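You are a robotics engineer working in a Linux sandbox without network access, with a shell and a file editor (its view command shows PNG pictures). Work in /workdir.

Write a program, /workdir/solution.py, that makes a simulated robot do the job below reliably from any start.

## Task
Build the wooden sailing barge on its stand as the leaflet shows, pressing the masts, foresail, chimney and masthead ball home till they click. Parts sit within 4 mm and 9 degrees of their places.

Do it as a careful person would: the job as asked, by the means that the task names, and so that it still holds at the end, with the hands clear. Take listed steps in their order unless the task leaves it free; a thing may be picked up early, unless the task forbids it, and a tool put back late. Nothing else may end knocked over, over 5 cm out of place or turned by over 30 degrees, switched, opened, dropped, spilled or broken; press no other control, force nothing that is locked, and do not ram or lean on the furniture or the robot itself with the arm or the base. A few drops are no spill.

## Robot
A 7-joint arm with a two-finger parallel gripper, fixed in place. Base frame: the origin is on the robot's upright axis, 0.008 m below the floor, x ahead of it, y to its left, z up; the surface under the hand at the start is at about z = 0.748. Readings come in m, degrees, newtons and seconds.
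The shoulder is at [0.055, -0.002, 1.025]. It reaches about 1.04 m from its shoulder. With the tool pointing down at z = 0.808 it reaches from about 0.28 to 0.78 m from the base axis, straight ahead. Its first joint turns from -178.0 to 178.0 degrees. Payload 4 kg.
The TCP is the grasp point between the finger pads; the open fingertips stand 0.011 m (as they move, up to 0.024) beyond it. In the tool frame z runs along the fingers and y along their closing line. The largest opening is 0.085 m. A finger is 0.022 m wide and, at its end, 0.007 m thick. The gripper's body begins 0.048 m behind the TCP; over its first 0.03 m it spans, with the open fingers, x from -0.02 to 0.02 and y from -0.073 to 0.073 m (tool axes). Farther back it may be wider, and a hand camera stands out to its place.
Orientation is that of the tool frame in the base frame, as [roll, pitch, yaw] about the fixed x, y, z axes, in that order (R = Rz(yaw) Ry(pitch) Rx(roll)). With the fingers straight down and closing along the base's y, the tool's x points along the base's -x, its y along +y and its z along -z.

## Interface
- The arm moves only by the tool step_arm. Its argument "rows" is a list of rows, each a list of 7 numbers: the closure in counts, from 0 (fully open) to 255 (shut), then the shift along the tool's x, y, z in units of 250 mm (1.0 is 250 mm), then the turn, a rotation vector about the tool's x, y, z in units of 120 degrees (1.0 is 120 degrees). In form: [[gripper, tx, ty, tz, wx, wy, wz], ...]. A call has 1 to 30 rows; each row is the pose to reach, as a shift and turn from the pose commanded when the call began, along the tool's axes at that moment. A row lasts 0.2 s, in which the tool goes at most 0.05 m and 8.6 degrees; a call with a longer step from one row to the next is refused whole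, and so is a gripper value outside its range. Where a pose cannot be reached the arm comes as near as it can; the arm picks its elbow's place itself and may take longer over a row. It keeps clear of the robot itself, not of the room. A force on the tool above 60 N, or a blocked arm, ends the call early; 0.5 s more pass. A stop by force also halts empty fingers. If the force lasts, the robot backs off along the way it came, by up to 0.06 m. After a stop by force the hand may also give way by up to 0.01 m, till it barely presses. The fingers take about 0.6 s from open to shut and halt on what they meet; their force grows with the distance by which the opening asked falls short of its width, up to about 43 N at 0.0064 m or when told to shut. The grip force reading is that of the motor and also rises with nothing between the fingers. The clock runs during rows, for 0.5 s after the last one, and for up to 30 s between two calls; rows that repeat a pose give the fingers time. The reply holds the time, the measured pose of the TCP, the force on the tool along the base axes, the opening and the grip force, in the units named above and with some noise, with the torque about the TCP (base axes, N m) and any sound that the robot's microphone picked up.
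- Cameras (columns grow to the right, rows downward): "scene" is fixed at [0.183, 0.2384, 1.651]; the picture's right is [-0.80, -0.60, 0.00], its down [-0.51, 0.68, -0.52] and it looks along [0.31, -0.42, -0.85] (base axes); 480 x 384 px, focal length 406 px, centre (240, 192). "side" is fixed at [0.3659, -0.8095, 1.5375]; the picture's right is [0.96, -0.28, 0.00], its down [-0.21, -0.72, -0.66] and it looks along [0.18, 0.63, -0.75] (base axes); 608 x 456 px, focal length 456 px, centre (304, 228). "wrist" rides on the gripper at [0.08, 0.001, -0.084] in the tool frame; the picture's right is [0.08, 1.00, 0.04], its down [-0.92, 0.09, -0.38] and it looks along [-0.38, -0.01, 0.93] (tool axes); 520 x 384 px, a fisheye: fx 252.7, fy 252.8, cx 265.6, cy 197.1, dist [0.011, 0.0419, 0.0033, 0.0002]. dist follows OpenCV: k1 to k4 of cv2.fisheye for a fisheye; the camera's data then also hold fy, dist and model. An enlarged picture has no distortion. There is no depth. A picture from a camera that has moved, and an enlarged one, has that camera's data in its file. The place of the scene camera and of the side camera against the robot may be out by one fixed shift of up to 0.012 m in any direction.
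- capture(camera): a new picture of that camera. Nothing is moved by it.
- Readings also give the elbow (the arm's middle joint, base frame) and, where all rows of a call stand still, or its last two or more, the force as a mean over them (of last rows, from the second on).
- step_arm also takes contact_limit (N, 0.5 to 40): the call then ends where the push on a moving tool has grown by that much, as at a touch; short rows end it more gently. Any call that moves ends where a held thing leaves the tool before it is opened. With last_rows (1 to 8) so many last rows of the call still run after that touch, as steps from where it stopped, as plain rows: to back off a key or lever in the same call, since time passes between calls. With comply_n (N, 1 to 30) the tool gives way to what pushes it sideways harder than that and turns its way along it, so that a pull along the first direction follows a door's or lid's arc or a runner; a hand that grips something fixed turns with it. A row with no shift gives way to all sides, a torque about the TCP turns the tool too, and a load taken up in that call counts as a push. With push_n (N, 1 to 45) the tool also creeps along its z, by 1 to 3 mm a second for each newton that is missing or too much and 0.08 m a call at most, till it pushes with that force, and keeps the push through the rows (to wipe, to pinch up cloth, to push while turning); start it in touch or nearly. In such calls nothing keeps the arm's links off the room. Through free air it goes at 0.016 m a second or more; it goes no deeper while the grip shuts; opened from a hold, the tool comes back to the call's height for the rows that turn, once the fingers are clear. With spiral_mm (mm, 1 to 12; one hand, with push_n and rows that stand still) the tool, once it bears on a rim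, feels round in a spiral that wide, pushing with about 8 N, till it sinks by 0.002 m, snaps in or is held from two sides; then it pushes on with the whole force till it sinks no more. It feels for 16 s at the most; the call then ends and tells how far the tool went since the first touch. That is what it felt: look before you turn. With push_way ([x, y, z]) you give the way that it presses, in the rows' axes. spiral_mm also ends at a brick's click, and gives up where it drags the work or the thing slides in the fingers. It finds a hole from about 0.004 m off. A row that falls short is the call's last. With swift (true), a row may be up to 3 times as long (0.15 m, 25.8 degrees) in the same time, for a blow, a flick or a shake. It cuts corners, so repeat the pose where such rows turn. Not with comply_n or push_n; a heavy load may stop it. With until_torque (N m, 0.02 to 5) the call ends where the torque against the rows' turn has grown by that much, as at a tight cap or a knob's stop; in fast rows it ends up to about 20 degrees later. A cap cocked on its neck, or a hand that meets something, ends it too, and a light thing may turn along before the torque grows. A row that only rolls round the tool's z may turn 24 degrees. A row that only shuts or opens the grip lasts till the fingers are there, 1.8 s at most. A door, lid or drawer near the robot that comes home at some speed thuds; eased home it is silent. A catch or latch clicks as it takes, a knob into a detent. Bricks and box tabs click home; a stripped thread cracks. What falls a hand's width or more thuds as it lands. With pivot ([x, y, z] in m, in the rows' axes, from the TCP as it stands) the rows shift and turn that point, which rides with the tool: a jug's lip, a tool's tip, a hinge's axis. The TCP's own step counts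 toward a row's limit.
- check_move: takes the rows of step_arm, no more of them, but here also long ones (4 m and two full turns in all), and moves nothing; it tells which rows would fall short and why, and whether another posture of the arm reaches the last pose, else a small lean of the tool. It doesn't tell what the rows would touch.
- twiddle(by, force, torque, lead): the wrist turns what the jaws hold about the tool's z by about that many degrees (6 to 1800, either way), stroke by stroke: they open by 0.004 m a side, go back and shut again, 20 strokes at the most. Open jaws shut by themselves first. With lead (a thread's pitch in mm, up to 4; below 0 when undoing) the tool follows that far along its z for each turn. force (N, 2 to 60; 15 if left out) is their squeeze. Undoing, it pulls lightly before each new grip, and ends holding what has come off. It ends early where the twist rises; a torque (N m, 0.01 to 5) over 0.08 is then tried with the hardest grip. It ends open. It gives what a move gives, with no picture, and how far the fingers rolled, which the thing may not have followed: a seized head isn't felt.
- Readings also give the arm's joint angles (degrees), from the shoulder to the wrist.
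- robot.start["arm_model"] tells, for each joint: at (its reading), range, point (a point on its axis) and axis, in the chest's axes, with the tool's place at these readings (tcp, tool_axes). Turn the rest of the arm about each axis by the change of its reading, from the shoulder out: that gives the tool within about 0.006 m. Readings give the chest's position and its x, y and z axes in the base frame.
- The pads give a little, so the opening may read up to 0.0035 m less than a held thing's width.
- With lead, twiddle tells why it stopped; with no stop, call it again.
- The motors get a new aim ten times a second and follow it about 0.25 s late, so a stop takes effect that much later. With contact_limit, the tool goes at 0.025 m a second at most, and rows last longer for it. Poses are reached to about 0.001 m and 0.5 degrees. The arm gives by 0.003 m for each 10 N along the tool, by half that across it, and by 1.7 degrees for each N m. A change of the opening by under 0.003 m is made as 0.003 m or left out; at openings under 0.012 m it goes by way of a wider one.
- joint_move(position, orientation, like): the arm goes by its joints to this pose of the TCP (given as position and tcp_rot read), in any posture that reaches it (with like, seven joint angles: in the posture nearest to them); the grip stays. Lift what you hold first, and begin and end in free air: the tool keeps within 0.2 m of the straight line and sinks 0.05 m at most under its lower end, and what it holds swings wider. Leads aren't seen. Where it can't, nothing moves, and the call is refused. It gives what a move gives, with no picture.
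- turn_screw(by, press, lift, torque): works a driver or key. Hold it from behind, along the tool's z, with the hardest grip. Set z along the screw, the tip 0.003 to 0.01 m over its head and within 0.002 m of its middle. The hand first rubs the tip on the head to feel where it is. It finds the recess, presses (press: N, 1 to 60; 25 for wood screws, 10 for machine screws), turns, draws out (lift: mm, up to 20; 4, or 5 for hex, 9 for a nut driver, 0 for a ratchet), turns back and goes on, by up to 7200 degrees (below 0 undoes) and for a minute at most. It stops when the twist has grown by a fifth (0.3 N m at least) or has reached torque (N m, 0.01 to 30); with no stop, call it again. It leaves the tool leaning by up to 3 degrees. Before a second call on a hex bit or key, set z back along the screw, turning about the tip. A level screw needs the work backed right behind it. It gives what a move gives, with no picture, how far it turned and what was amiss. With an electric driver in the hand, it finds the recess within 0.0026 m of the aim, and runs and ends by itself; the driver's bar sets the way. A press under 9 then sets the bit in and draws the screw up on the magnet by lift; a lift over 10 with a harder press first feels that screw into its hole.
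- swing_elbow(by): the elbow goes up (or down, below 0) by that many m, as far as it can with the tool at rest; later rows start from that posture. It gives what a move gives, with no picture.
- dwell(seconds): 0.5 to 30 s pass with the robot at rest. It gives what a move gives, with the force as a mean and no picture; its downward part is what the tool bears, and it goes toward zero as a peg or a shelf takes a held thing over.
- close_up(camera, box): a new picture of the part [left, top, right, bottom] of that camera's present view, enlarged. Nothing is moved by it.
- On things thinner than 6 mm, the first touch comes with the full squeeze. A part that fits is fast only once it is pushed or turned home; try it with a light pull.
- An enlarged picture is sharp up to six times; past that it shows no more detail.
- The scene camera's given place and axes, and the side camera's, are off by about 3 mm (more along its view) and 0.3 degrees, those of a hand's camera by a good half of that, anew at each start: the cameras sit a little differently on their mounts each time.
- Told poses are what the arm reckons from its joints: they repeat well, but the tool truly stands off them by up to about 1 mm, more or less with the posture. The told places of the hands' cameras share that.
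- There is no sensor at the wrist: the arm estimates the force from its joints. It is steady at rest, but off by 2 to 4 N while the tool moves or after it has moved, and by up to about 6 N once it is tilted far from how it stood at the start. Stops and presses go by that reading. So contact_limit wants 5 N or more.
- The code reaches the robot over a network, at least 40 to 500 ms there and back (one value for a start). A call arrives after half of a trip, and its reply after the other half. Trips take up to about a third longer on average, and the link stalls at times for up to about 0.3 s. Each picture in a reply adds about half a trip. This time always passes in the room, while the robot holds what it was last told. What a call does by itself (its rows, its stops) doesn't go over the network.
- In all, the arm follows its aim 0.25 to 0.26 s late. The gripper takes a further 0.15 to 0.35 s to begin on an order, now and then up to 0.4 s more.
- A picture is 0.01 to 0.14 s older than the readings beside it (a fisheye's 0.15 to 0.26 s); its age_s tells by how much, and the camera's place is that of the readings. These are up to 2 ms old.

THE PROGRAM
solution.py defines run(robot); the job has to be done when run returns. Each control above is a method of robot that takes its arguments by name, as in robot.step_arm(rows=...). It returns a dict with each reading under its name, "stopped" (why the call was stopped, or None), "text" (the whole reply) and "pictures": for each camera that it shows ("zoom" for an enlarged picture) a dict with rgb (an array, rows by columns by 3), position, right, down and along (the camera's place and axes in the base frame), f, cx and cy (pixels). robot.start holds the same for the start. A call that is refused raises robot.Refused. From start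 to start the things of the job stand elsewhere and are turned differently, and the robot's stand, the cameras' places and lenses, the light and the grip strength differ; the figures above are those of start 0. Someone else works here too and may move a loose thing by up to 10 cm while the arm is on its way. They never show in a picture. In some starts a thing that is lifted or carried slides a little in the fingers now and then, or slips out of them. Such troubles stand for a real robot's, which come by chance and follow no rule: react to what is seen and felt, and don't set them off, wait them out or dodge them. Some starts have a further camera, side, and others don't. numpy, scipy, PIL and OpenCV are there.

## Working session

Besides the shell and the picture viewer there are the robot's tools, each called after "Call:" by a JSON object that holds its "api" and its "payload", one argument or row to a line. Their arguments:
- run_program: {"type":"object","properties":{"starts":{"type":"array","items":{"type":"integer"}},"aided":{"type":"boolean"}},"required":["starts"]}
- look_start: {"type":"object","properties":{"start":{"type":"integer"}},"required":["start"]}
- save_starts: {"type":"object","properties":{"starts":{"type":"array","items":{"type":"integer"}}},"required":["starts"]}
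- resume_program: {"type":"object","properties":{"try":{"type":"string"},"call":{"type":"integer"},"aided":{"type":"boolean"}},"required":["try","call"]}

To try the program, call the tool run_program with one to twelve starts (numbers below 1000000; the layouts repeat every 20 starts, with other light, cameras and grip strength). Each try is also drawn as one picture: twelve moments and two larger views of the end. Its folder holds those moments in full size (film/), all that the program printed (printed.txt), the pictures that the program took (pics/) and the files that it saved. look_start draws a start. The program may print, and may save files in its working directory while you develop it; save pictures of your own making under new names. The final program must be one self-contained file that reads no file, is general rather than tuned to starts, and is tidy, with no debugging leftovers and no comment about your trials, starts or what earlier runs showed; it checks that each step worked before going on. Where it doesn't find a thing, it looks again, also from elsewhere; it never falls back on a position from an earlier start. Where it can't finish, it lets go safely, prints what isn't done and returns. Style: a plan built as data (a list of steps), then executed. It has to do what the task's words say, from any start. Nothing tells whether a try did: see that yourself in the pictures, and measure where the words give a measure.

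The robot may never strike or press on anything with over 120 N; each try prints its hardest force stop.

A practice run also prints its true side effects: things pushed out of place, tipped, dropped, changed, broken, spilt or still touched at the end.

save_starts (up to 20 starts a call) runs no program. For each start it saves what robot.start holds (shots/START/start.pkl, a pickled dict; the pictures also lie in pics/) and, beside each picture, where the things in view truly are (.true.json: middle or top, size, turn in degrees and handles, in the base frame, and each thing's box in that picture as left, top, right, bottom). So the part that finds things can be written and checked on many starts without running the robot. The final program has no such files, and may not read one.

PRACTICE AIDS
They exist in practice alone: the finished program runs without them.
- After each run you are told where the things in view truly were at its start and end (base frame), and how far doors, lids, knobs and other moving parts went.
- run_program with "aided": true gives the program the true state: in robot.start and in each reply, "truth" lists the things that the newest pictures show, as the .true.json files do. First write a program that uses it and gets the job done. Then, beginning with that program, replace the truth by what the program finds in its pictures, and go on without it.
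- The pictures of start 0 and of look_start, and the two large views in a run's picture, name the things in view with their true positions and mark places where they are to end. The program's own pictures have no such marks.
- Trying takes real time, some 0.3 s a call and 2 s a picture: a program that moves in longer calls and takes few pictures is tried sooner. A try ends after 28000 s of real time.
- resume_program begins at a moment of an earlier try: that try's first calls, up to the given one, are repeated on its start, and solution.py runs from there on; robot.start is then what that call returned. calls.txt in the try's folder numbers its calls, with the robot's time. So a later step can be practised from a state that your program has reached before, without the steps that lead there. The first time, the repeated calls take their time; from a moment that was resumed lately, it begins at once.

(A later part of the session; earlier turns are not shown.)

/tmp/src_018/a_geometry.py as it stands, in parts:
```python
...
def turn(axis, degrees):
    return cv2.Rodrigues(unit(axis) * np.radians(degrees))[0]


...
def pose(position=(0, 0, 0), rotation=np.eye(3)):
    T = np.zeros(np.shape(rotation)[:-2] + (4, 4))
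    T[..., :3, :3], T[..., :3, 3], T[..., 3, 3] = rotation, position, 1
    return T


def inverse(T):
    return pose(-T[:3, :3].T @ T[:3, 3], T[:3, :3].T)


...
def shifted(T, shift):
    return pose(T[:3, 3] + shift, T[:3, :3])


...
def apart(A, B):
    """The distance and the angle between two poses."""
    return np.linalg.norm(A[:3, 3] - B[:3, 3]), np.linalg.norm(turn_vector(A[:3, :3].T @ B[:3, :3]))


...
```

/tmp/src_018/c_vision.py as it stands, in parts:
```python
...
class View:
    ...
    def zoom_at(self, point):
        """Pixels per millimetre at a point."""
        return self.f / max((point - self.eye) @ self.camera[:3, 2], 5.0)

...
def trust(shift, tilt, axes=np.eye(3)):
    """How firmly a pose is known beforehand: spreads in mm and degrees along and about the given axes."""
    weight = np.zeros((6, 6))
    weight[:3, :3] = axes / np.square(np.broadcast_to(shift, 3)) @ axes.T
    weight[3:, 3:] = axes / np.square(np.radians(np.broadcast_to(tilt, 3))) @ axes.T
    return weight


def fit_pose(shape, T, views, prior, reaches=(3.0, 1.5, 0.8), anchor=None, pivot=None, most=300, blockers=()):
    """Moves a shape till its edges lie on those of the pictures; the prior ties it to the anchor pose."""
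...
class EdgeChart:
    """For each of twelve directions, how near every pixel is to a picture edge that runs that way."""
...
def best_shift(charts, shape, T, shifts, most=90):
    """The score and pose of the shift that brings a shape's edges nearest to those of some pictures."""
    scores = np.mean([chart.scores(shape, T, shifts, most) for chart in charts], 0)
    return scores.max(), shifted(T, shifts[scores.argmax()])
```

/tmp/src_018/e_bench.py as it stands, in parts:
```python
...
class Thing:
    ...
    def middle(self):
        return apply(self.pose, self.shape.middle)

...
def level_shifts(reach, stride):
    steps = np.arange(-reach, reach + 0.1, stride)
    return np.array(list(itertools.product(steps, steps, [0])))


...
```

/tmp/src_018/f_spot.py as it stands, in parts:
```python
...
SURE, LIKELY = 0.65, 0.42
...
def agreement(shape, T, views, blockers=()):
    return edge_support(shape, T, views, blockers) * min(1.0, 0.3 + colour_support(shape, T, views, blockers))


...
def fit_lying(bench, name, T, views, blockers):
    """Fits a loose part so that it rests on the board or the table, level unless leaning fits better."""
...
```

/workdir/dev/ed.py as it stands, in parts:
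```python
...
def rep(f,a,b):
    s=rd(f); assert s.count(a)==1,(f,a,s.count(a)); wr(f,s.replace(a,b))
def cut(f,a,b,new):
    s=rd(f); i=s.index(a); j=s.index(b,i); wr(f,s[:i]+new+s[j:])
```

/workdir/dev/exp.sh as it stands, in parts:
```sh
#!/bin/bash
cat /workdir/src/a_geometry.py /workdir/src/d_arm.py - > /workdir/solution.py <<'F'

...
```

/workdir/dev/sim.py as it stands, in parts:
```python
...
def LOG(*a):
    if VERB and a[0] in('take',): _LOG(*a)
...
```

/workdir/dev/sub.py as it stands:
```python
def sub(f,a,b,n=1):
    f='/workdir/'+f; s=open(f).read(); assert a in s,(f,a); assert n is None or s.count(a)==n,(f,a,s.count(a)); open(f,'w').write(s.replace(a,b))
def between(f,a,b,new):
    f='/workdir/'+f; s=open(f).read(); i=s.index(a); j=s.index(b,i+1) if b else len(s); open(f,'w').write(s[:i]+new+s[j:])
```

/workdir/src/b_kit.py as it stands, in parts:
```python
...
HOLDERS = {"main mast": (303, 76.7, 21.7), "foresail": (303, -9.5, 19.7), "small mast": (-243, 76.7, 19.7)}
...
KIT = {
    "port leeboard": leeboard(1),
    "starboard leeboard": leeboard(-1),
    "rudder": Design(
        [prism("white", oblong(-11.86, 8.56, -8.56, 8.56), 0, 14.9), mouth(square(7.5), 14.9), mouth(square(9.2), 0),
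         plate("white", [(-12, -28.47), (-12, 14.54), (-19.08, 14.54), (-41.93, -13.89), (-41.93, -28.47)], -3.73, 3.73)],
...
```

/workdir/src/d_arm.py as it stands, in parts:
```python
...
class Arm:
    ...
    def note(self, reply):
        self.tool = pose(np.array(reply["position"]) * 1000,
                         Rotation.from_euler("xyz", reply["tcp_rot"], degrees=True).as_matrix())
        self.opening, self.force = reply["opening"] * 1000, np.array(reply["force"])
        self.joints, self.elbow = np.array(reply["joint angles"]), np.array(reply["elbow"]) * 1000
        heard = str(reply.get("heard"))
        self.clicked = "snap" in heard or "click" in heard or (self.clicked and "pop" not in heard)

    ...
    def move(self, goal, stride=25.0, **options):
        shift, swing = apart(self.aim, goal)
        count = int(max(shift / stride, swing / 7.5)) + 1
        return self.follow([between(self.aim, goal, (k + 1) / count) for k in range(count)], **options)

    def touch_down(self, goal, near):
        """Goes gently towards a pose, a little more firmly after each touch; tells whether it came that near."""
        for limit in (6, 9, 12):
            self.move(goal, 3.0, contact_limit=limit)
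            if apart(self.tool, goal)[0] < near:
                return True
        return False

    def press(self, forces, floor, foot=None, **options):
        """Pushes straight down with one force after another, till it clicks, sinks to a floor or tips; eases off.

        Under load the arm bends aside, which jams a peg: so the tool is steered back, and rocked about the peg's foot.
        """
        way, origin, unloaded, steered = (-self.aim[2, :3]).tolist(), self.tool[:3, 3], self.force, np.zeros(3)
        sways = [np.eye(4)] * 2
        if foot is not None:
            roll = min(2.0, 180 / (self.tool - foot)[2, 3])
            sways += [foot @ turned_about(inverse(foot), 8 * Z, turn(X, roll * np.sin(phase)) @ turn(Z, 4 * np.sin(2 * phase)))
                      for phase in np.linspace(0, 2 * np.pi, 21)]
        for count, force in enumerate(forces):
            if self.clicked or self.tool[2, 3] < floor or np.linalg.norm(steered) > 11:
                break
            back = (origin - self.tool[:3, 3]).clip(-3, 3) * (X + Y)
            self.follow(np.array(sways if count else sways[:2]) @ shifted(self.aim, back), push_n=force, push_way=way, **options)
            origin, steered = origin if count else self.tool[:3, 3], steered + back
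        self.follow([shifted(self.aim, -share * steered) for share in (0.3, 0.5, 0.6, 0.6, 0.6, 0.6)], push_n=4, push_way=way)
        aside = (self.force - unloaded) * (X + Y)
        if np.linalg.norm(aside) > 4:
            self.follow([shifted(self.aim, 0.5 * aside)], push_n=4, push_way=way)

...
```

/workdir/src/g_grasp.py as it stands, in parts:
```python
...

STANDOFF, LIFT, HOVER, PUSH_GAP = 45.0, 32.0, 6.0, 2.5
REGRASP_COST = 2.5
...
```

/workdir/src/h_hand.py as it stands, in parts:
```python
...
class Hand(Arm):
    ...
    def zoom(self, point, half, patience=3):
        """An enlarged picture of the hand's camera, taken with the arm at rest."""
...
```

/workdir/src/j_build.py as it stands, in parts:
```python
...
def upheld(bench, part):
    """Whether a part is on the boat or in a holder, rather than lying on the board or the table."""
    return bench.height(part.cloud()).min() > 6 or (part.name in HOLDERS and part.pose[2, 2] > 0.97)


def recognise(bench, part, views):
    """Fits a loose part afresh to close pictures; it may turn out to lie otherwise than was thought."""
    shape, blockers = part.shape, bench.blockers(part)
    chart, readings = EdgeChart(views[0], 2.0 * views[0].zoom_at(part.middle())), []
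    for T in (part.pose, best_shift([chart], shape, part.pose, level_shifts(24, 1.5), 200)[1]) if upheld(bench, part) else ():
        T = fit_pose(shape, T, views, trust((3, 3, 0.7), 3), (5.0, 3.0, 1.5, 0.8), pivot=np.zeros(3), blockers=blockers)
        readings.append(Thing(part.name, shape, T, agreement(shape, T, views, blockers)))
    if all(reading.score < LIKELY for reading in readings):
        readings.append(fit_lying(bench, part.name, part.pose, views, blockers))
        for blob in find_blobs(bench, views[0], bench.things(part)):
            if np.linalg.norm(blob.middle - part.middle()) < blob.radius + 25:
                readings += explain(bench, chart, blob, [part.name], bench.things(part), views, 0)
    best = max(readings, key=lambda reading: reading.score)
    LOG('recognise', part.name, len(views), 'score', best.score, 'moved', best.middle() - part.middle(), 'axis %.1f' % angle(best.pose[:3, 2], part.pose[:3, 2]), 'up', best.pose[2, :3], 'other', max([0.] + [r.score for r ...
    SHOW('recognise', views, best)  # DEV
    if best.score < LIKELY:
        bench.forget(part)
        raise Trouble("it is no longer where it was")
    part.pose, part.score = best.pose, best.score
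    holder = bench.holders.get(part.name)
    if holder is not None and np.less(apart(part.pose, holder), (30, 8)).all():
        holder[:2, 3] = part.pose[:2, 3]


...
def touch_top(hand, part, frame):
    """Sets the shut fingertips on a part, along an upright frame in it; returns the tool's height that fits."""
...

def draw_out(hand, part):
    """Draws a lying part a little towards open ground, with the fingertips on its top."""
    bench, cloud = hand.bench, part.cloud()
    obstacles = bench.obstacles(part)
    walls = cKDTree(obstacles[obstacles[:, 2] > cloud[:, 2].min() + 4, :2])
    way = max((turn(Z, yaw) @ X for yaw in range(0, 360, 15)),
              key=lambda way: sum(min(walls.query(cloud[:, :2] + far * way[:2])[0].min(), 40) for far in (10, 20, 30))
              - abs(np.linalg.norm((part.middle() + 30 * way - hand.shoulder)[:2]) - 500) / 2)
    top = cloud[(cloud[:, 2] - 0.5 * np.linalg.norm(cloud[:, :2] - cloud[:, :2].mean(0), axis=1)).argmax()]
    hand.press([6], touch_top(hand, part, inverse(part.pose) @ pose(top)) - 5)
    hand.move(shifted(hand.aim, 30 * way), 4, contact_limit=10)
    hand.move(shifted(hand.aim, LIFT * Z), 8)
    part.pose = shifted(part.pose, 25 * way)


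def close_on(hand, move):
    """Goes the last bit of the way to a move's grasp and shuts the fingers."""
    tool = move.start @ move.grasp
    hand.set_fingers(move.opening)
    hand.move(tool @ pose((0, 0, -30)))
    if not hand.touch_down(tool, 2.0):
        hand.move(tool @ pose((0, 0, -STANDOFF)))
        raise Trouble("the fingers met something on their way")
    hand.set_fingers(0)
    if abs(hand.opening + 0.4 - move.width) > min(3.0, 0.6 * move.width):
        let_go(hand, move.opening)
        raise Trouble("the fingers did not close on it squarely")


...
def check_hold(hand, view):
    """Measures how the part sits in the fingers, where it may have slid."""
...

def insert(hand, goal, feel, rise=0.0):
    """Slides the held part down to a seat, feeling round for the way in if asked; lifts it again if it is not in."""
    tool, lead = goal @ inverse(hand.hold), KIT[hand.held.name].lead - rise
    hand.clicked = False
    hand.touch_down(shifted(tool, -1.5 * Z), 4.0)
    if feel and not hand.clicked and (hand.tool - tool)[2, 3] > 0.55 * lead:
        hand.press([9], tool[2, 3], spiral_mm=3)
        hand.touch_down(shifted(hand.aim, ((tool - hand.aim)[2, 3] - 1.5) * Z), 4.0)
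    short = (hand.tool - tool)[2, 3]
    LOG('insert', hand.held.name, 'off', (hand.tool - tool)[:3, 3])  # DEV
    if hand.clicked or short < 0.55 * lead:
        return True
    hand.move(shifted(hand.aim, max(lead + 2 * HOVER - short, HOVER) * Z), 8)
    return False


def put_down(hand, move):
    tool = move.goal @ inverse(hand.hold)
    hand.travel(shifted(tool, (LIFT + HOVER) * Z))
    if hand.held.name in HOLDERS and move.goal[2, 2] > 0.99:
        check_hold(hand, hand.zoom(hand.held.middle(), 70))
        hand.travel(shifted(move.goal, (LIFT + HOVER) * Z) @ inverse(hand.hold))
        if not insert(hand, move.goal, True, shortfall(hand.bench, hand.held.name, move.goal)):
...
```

```bash
cd /workdir && cat dev/sim.py | head -120; cat dev/lg.sh; cat dev/ed.py
```

```text
# offline kinematic simulation with perfect perception: sim.py first last [v]
exec(open('/workdir/dev/lib.py').read())
LAY=pickle.load(open('/workdir/dev/layouts.pkl','rb')); VERB=len(sys.argv)>3
class FR:
    Refused=type('Refused',(Exception,),{})
    def __init__(s,st): s.start=st
def mk(seed):
    rng=np.random.default_rng(seed); T,k,tr=LAY[seed%40]; st=pickle.load(open(f'/workdir/shots/{seed%40}/start.pkl','rb'))
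    h=Hand(FR(st))
    if seed>=40: T=pose(T[:3,3]+rng.uniform(-1,1,3)*(12,60,5),turn(Z,rng.uniform(-4,4))@T[:3,:3])
    b=h.bench=Bench(T,round(k,2)); b.expect_masts()
    ts=[t for t in tr if t['name']=='topsail'][0]
    for name in ['topsail']+[n for n in b.missing() if n!='topsail']:
        sh=b.shapes[name]; R=rest_turns(name); up=max(R,key=lambda r:r[2,2]); side=min(R,key=lambda r:abs(r[2,2]))
        for it in range(500):
            if 'lee' in name: r=R[rng.choice([0,1,2,3],p=[.25,.05,.3,.4])]
            elif name=='chimney': r=side
            elif name in('barrel','windlass'): r=side if rng.random()<.15 else up
            elif name=='rudder': r=R[rng.choice([0,0,4,5])] if rng.random()<.3 else up
            else: r=up
            p=b.at((rng.uniform(-400,400),rng.uniform(-330,-65),0)); yaw=rng.uniform(0,360)
            if name=='topsail':
                p=apply(T@inverse(LAY[seed%40][0]),np.array(ts['centre'])*1000)+rng.normal(size=3)*it
                if seed<40: yaw=ts['yaw']
            P=pose(p,turn(Z,yaw)@r)@pose(-sh.middle); P=shifted(P,-b.height(apply(P,sh.corners)).min()*Z); t=Thing(name,sh,P,1.)
            ob=np.concatenate([q.cloud() for q in b.things(b.board)]+[(lambda f:f[f[:,2]>b.water+3])(b.obstacles())])
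            if cKDTree(ob[:,:2]).query(t.cloud()[:,:2])[0].min()>(3 if name=='topsail' else 14) and np.linalg.norm(p[:2])>345: break
        b.parts.append(t)
    h.aim=h.tool=h.from_polar([0,400,b.table+300,0,0,0])[0]; h.joints=np.zeros(7); h.want=0
    return h
def _follow(s,poses,**o):
    s.aim=s.tool=poses[-1]; s.opening=FULL_OPENING*(1-s.closure/255)
    if s.closure==255: s.opening=max(0,s.want-0.4)
    if 'push_n' in o: s.clicked=s.clicked or not s.held or np.random.random()<.15
    return True
Arm.follow=_follow
def _jump(s,goal,cocked=False):
    s.aim=s.tool=goal; s.cocked=cocked
    if cocked: COST.append(('COCK',s.strain(goal,8,True)))
Arm.jump=_jump
Hand.zoom=lambda s,*a:None
def recognise(*a): pass
def track_boat(*a): return True
def survey(*a): pass
def find_boat_again(*a): pass
def check_hold(*a): pass
def sits(hand,part,step,variant): part.pose=hand.bench.seat(step)@variant; return True
_ap=approach
def approach(hand,*a):
    m=_ap(hand,*a); hand.want=m.width; COST.append((a[0].name,m.cost)); return m
_pd=put_down
def put_down(hand,move):
    p=hand.held; _pd(hand,move); T=move.goal
    if p.name not in HOLDERS:
        ups=np.concatenate([alike(p.name,pose(rotation=rest))[:,2,:3] for rest in rest_turns(p.name)])@T[:3,:3].T
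        T=turned_about(T,apply(T,p.shape.middle),turn_onto(ups[ups[:,2].argmax()],Z)); T=shifted(T,-hand.bench.height(apply(T,p.shape.corners)).min()*Z)
        if apart(T,move.goal)[1]>3: COST.append(('TIP',apart(T,move.goal)[1]))
    p.pose=T
_LOG=LOG
def LOG(*a):
    if VERB and a[0] in('take',): _LOG(*a)
def one(seed):
    global COST,h
    COST=[]; h=mk(seed); t=time.time(); bad=[]; slow=[]
    for action in (set_aside,fit_part):
        for step in PLAN:
            t1=time.time()
            try:
                for k in range(7):
                    try:
                        if action(h,step): break
                    except Cramped:
                        COST.append(('DRAG'+step.part,99))
                        if h.held or k>2: raise
                else: raise Trouble('loop')
            except Trouble as e:
                import traceback; tb=traceback.extract_tb(e.__traceback__)
                p=h.held or h.bench.loose(step.part)[0]
                bad.append('%s/%s: %s @%s up%s at%s'%(action.__name__[:3],step.part,str(e)[9:25],'>'.join(x.name for x in tb[2:]),p.pose[2,:3].round(1),h.bench.local(p.pose[:3,3]).round())); h.held=None
                h.aim=h.tool=h.from_polar([0,400,h.bench.table+300,0,0,0])[0]
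                if action is fit_part: p.pose=h.bench.seat(step); p.seated=True
            if time.time()-t1>25: slow.append('%s %.0fs'%(step.part[:8],time.time()-t1))
    print(seed,'takes',len(COST),'%.0fs'%(time.time()-t),[(n[:6],round(float(c),1)) for n,c in COST if c>4],slow,*bad,flush=True)
if __name__=='__main__':
    for seed in range(int(sys.argv[1]),int(sys.argv[2])+1): one(seed)
#!/bin/bash
# lg.sh run 'from-regex' nlines [nth]
awk -v p="$2" -v n="${4:-1}" '$0~p{c++} c>=n' /workdir/runs/$1/log.txt | head -${3:-40} | sed -e 's/np.float64(\([0-9.]*\))/\1/g' -e 's/; the commanded pose.*//' -e 's/the force on the tool changed by as much as was asked/touch/' -e "s/{'contact_limit': \([0-9]*\)}/cl\1/" -e 's/mean force: /mF/' -e 's/step_arm/sa/' -e 's/  */ /g' -e 's/\[ /[/g' -e 's/, /,/g'| cut -c1-260
exec(open('/workdir/dev/sub.py').read())
import re
def rd(f): return open('/workdir/src/'+f).read()
def wr(f,s): open('/workdir/src/'+f,'w').write(s)
def rep(f,a,b):
    s=rd(f); assert s.count(a)==1,(f,a,s.count(a)); wr(f,s.replace(a,b))
def cut(f,a,b,new):
    s=rd(f); i=s.index(a); j=s.index(b,i); wr(f,s[:i]+new+s[j:])
```

```bash
cd /workdir && cat > /tmp/e1.py <<'EOF'
exec(open('/workdir/dev/ed.py').read())
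cut('j_build.py','def recognise(bench','    if all(reading.score < LIKELY','''def fit_upheld(bench, part, chart, views):
    """Readings of a part that is in a holder or on the boat; a mast most likely stands on its holder's bottom."""
    shape, blockers = part.shape, bench.blockers(part)
    starts = [(part.pose, 0.7, 0.0), (best_shift([chart], shape, part.pose, np.arange(-14, 15)[:, None] * Z, 200)[1], 3.0, 0.04)]
    if part.name in HOLDERS and part.pose[2, 3] < bench.water + 20:
        starts = [(shifted(part.pose, (bench.water - part.pose[2, 3]) * Z), 0.15, 0.0), (starts[1][0], 3.0, 0.12)]
    for start, play, doubt in starts:
        for T in (start, best_shift([chart], shape, start, level_shifts(24, 1.5), 200)[1]):
            T = fit_pose(shape, T, views, trust((3, 3, play), 3), (5.0, 3.0, 1.5, 0.8), pivot=np.zeros(3), blockers=blockers)
            yield Thing(part.name, shape, T, agreement(shape, T, views, blockers) - doubt)


def recognise(bench, part, views):
    """Fits a loose part afresh to close pictures; it may turn out to lie otherwise than was thought."""
    chart = EdgeChart(views[0], 2.0 * views[0].zoom_at(part.middle()))
    readings = list(fit_upheld(bench, part, chart, views)) if upheld(bench, part) else []
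''')
rep('j_build.py','readings.append(fit_lying(bench, part.name, part.pose, views, blockers))','readings.append(fit_lying(bench, part.name, part.pose, views, bench.blockers(part)))')
rep('j_build.py','if holder is not None and np.less(apart(part.pose, holder), (30, 8)).all():','if holder is not None and apart(part.pose, holder)[0] < 30 and part.pose[2, 2] > 0.99:')
cut('j_build.py','def insert(hand','def put_down','''def insert(hand, goal, feel, rise=0.0):
    """Slides the held part down to a seat, feeling round for the way in if asked; lifts it again if it is not in."""
    part, tool = hand.held, goal @ inverse(hand.hold)
    lead = KIT[part.name].lead - rise
    enough = goal[2, 3] + min(0.55 * lead, 6.0)
    hand.clicked = False
    hand.move(shifted(tool, -1.5 * Z), 3.0, contact_limit=6)
    if not hand.clicked and (part.pose - goal)[2, 3] > 4:
        hand.touch_down(shifted(tool, -1.5 * Z), 4.0)
        if feel and not hand.clicked and part.pose[2, 3] > enough:
            hand.press([9], tool[2, 3], spiral_mm=3)
            hand.touch_down(shifted(hand.aim, ((tool - hand.aim)[2, 3] - 1.5) * Z), 4.0)
        if part.name in HOLDERS and part.pose[2, 3] < enough:
            check_hold(hand, hand.zoom(part.middle(), 70))
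    LOG('insert', hand.held.name, 'off', (hand.tool - tool)[:3, 3])  # DEV
    if hand.clicked or part.pose[2, 3] < enough:
        return True
    hand.move(shifted(hand.aim, max(lead + 2 * HOVER - (part.pose - goal)[2, 3], HOVER) * Z), 8)
    return False


''')
cut('j_build.py','def draw_out(hand','def close_on','''def draw_out(hand, part):
    """Draws a lying part some way towards open ground, with the fingertips on its top."""
    bench, cloud = hand.bench, part.cloud()
    obstacles = bench.obstacles(part)
    obstacles = obstacles[obstacles[:, 2] > cloud[:, 2].min() + 4]
    walls, shadows = cKDTree(obstacles * (1, 1, 0.3)), cKDTree(obstacles[:, :2])

    def promise(way):
        open_ground = [min(shadows.query(cloud[:, :2] + far * way[:2])[0].min(), 60) for far in range(15, 121, 15)]
        unblocked = np.cumprod([walls.query((cloud + far * way) * (1, 1, 0.3))[0].min() > 3 for far in range(15, 121, 15)])
        return unblocked @ np.add(open_ground, 15) - abs(np.linalg.norm((part.middle() + DRAW * way - hand.shoulder)[:2]) - 500) / 2

    way = max((turn(Z, yaw) @ X for yaw in range(0, 360, 15)), key=promise)
    top = cloud[(cloud[:, 2] - 0.5 * np.linalg.norm(cloud[:, :2] - cloud[:, :2].mean(0), axis=1)).argmax()]
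    length = min(DRAW, 15 + part.shape.radius)
    hand.press([6], touch_top(hand, part, inverse(part.pose) @ pose(top)) - 5)
    origin = hand.tool
    hand.move(shifted(hand.aim, length * way), 4, contact_limit=10)
    part.pose = shifted(part.pose, 0.85 * (hand.tool - origin)[:3, 3] * (X + Y))
    hand.move(shifted(hand.aim, LIFT * Z), 8)


''')
rep('g_grasp.py','STANDOFF, LIFT, HOVER, PUSH_GAP = 45.0, 32.0, 6.0, 2.5','STANDOFF, LIFT, HOVER, DRAW, PUSH_GAP = 45.0, 32.0, 6.0, 55.0, 2.5')
EOF
python3 /tmp/e1.py && ./build.sh dev && cat dev/simmast.py && grep -h "blocked" runs/0{19,20,21,22,23,24}_*/log.txt | head -3 | cut -c1-500; grep -h "push_n" runs/024_*/log.txt | head -3 | cut -c1-500
```

```text
2054 solution.py
# lying masts: simmast.py first last
import sys
src=open('/workdir/dev/sim.py').read().split("if __name__")[0]; exec(src)
_pd2=put_down
def put_down(hand,move):
    p=hand.held; _pd2(hand,move); H=hand.bench.holders[p.name]
    if move.goal[2,2]>.99: r=shortfall(hand.bench,p.name,move.goal); COST.append((('h' if apart(move.goal,H)[0]<20 else 's')+'%.0f'%apart(move.goal,H)[1],r)); p.pose=shifted(move.goal,-r*Z)
for seed in range(int(sys.argv[1]),int(sys.argv[2])+1):
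    rng=np.random.default_rng(seed); out=[]
    for k in (13,14,15):
        COST=[]; h=mk(seed); b=h.bench
        for s in PLAN[:k]:
            p=b.loose(s.part)[0]; p.pose=b.seat(s); p.seated=True
        step=PLAN[k]; p=b.loose(step.part)[0]; R=rest_turns(p.name)
        while True:
            P=pose(b.at((rng.uniform(130,350)*(-1 if k==15 else 1),rng.uniform(-120,110),0)),turn(Z,rng.uniform(0,360))@R[rng.integers(2)])@pose(-p.shape.middle)
            p.pose=shifted(P,-b.height(apply(P,p.shape.corners)).min()*Z); ob=b.obstacles(p); ob=ob[(ob[:,2]>b.water+3)&(ob[:,2]<b.water+60)]
            if cKDTree(ob[:,:2]).query(p.cloud()[:,:2])[0].min()>3: break
        at=b.local(p.middle()).round(); t=time.time()
        try:
            for i in range(6):
                try:
                    if fit_part(h,step): break
                except Cramped:
                    COST.append(('DRAG',99))
                    if h.held: raise
            else: raise Trouble('loop')
            r='ok'
        except Trouble as e: r=str(e)
        print(seed,p.name,at[:2],r,'%.0fs'%(time.time()-t),[(n[:4],round(float(c),1)) for n,c in COST],flush=True)grep: runs/019_*/log.txt: No such file or directory
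grep: runs/020_*/log.txt: No such file or directory
grep: runs/021_*/log.txt: No such file or directory
grep: runs/022_*/log.txt: No such file or directory
grep: runs/023_*/log.txt: No such file or directory
grep: runs/024_*/log.txt: No such file or directory
grep: runs/024_*/log.txt: No such file or directory
```

```bash
cd /workdir && ls runs/021_start41 runs/024_start45; grep -h -i "block" runs/0{19,20,21,22,23,24}_*/*.txt | head -3 | cut -c1-500; grep -h "push_n" runs/018_start49/log.txt | head -3 | cut -c1-600; grep -h -o -i "stopped[^;]*" runs/018_*/log.txt | sed 's/[0-9.]\+/N/g' | cut -c1-110 | sort | uniq -c | sort -rn | head
```

```text
runs/021_start41:
calls.txt
film
film.png
printed.txt
solution.py

runs/024_start45:
calls.txt
film
film.png
printed.txt
solution.py
[ 727.8 -226.6  872.2] [-1.6 -2.1 -0.3] [-0.9, 2.6, 3.9] None stopped in row 15: the arm was blocked; the commanded pose is now the measured one 0.0
[ 725.4 -251.5  844.7] [-3.5 -2.8 -1.3] [-0.8, 0.0, -4.7] snap stopped in row 15: the arm was blocked; the commanded pose is now the measured one 0.0
[ 733.9 -233.   863.7] [-0.9 -2.7 -0.3] [-2.6, 3.1, 7.6] snap stopped in row 15: the arm was blocked; the commanded pose is now the measured one 0.0
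  #421 step_arm 15 {'push_n': 13} t 729.80 [709.9  82.  853.1] F [-2.5, 2.5, 13.3] op 16.0 j [48, 80, 48, 51, 19, 74, -108] mean force: [-2.42, 2.55, 13.29]
  #422 step_arm 15 {'push_n': 19} t 733.50 [709.9  81.5 852.1] F [-4.9, 2.8, 19.3] op 16.0 j [48, 80, 49, 51, 19, 75, -108] mean force: [-4.96, 2.81, 19.24] heard: snap
  #423 step_arm 8 {'push_n': 4} t 735.70 [709.3  81.9 852.6] F [-3.0, 2.3, 4.7] op 16.0 j [48, 79, 48, 51, 19, 74, -108] mean force: [-1.8, 2.4, 4.38]
     67 stopped in row N: the force on the tool changed by as much as was asked
      8 stopped in row N: the held thing left the tool
```

```bash
cd /workdir && grep -c fit_upheld src/j_build.py && cat > /tmp/e2.py <<'EOF'
exec(open('/workdir/dev/ed.py').read())
rep('d_arm.py','''        heard = str(reply.get("heard"))
''','''        self.stopped, heard = bool(reply.get("stopped")), str(reply.get("heard"))
''')
rep('d_arm.py','if self.clicked or self.tool[2, 3] < floor or np.linalg.norm(steered) > 11:','if self.clicked or (count and self.stopped) or self.tool[2, 3] < floor or np.linalg.norm(steered) > 11:')
EOF
python3 /tmp/e2.py && ./build.sh dev && (timeout 550 python3 dev/sim.py 0 9 > /tmp/s1.txt 2>&1 & timeout 550 python3 dev/sim.py 10 19 > /tmp/s2.txt 2>&1; wait; cat /tmp/s1.txt /tmp/s2.txt | cut -c1-330)
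```

```text
2
2054 solution.py
0 takes 23 40s [('barrel', 5.4), ('topsai', 7.2), ('barrel', 4.6), ('chimne', 5.8)] []
1 takes 19 18s [('topsai', 5.5)] []
2 takes 22 49s [('port l', 6.3), ('TIP', 28.0), ('starbo', 10.7), ('barrel', 5.2), ('chimne', 4.5)] []
3 takes 21 13s [('port l', 13.1), ('port l', 8.1)] []
4 takes 19 17s [('starbo', 10.6)] []
5 takes 21 17s [('port l', 13.9), ('port l', 7.8)] []
6 takes 20 36s [('starbo', 9.5), ('barrel', 4.7)] []
7 takes 20 15s [('port l', 10.8), ('port l', 4.9), ('DRAGch', 99.0)] []
8 takes 21 19s [('topsai', 5.8), ('port l', 5.0), ('chimne', 5.2)] []
9 takes 21 49s [('starbo', 6.6), ('barrel', 6.5), ('barrel', 6.5)] []
10 takes 20 18s [('windla', 6.1)] []
11 takes 24 64s [('port l', 13.9), ('starbo', 10.5), ('barrel', 5.5), ('barrel', 5.3), ('topsai', 6.0), ('port l', 9.1), ('barrel', 5.0)] []
12 takes 22 30s [('port l', 13.3), ('port l', 9.3), ('starbo', 7.5)] []
13 takes 24 34s [('topsai', 5.6), ('port l', 7.0), ('starbo', 14.2), ('TIP', 14.0), ('starbo', 5.4), ('TIP', 28.0), ('chimne', 8.0)] []
14 takes 19 14s [('topsai', 5.8)] []
15 takes 21 15s [('starbo', 5.7), ('TIP', 28.0)] []
16 takes 21 20s [('starbo', 13.4), ('starbo', 10.6)] []
17 takes 20 13s [('rudder', 10.5), ('TIP', 28.0)] []
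18 takes 19 16s [('starbo', 7.3)] []
19 takes 23 22s [('barrel', 7.3), ('topsai', 4.3), ('port l', 12.5), ('port l', 7.5), ('starbo', 9.8), ('barrel', 4.8)] []
```

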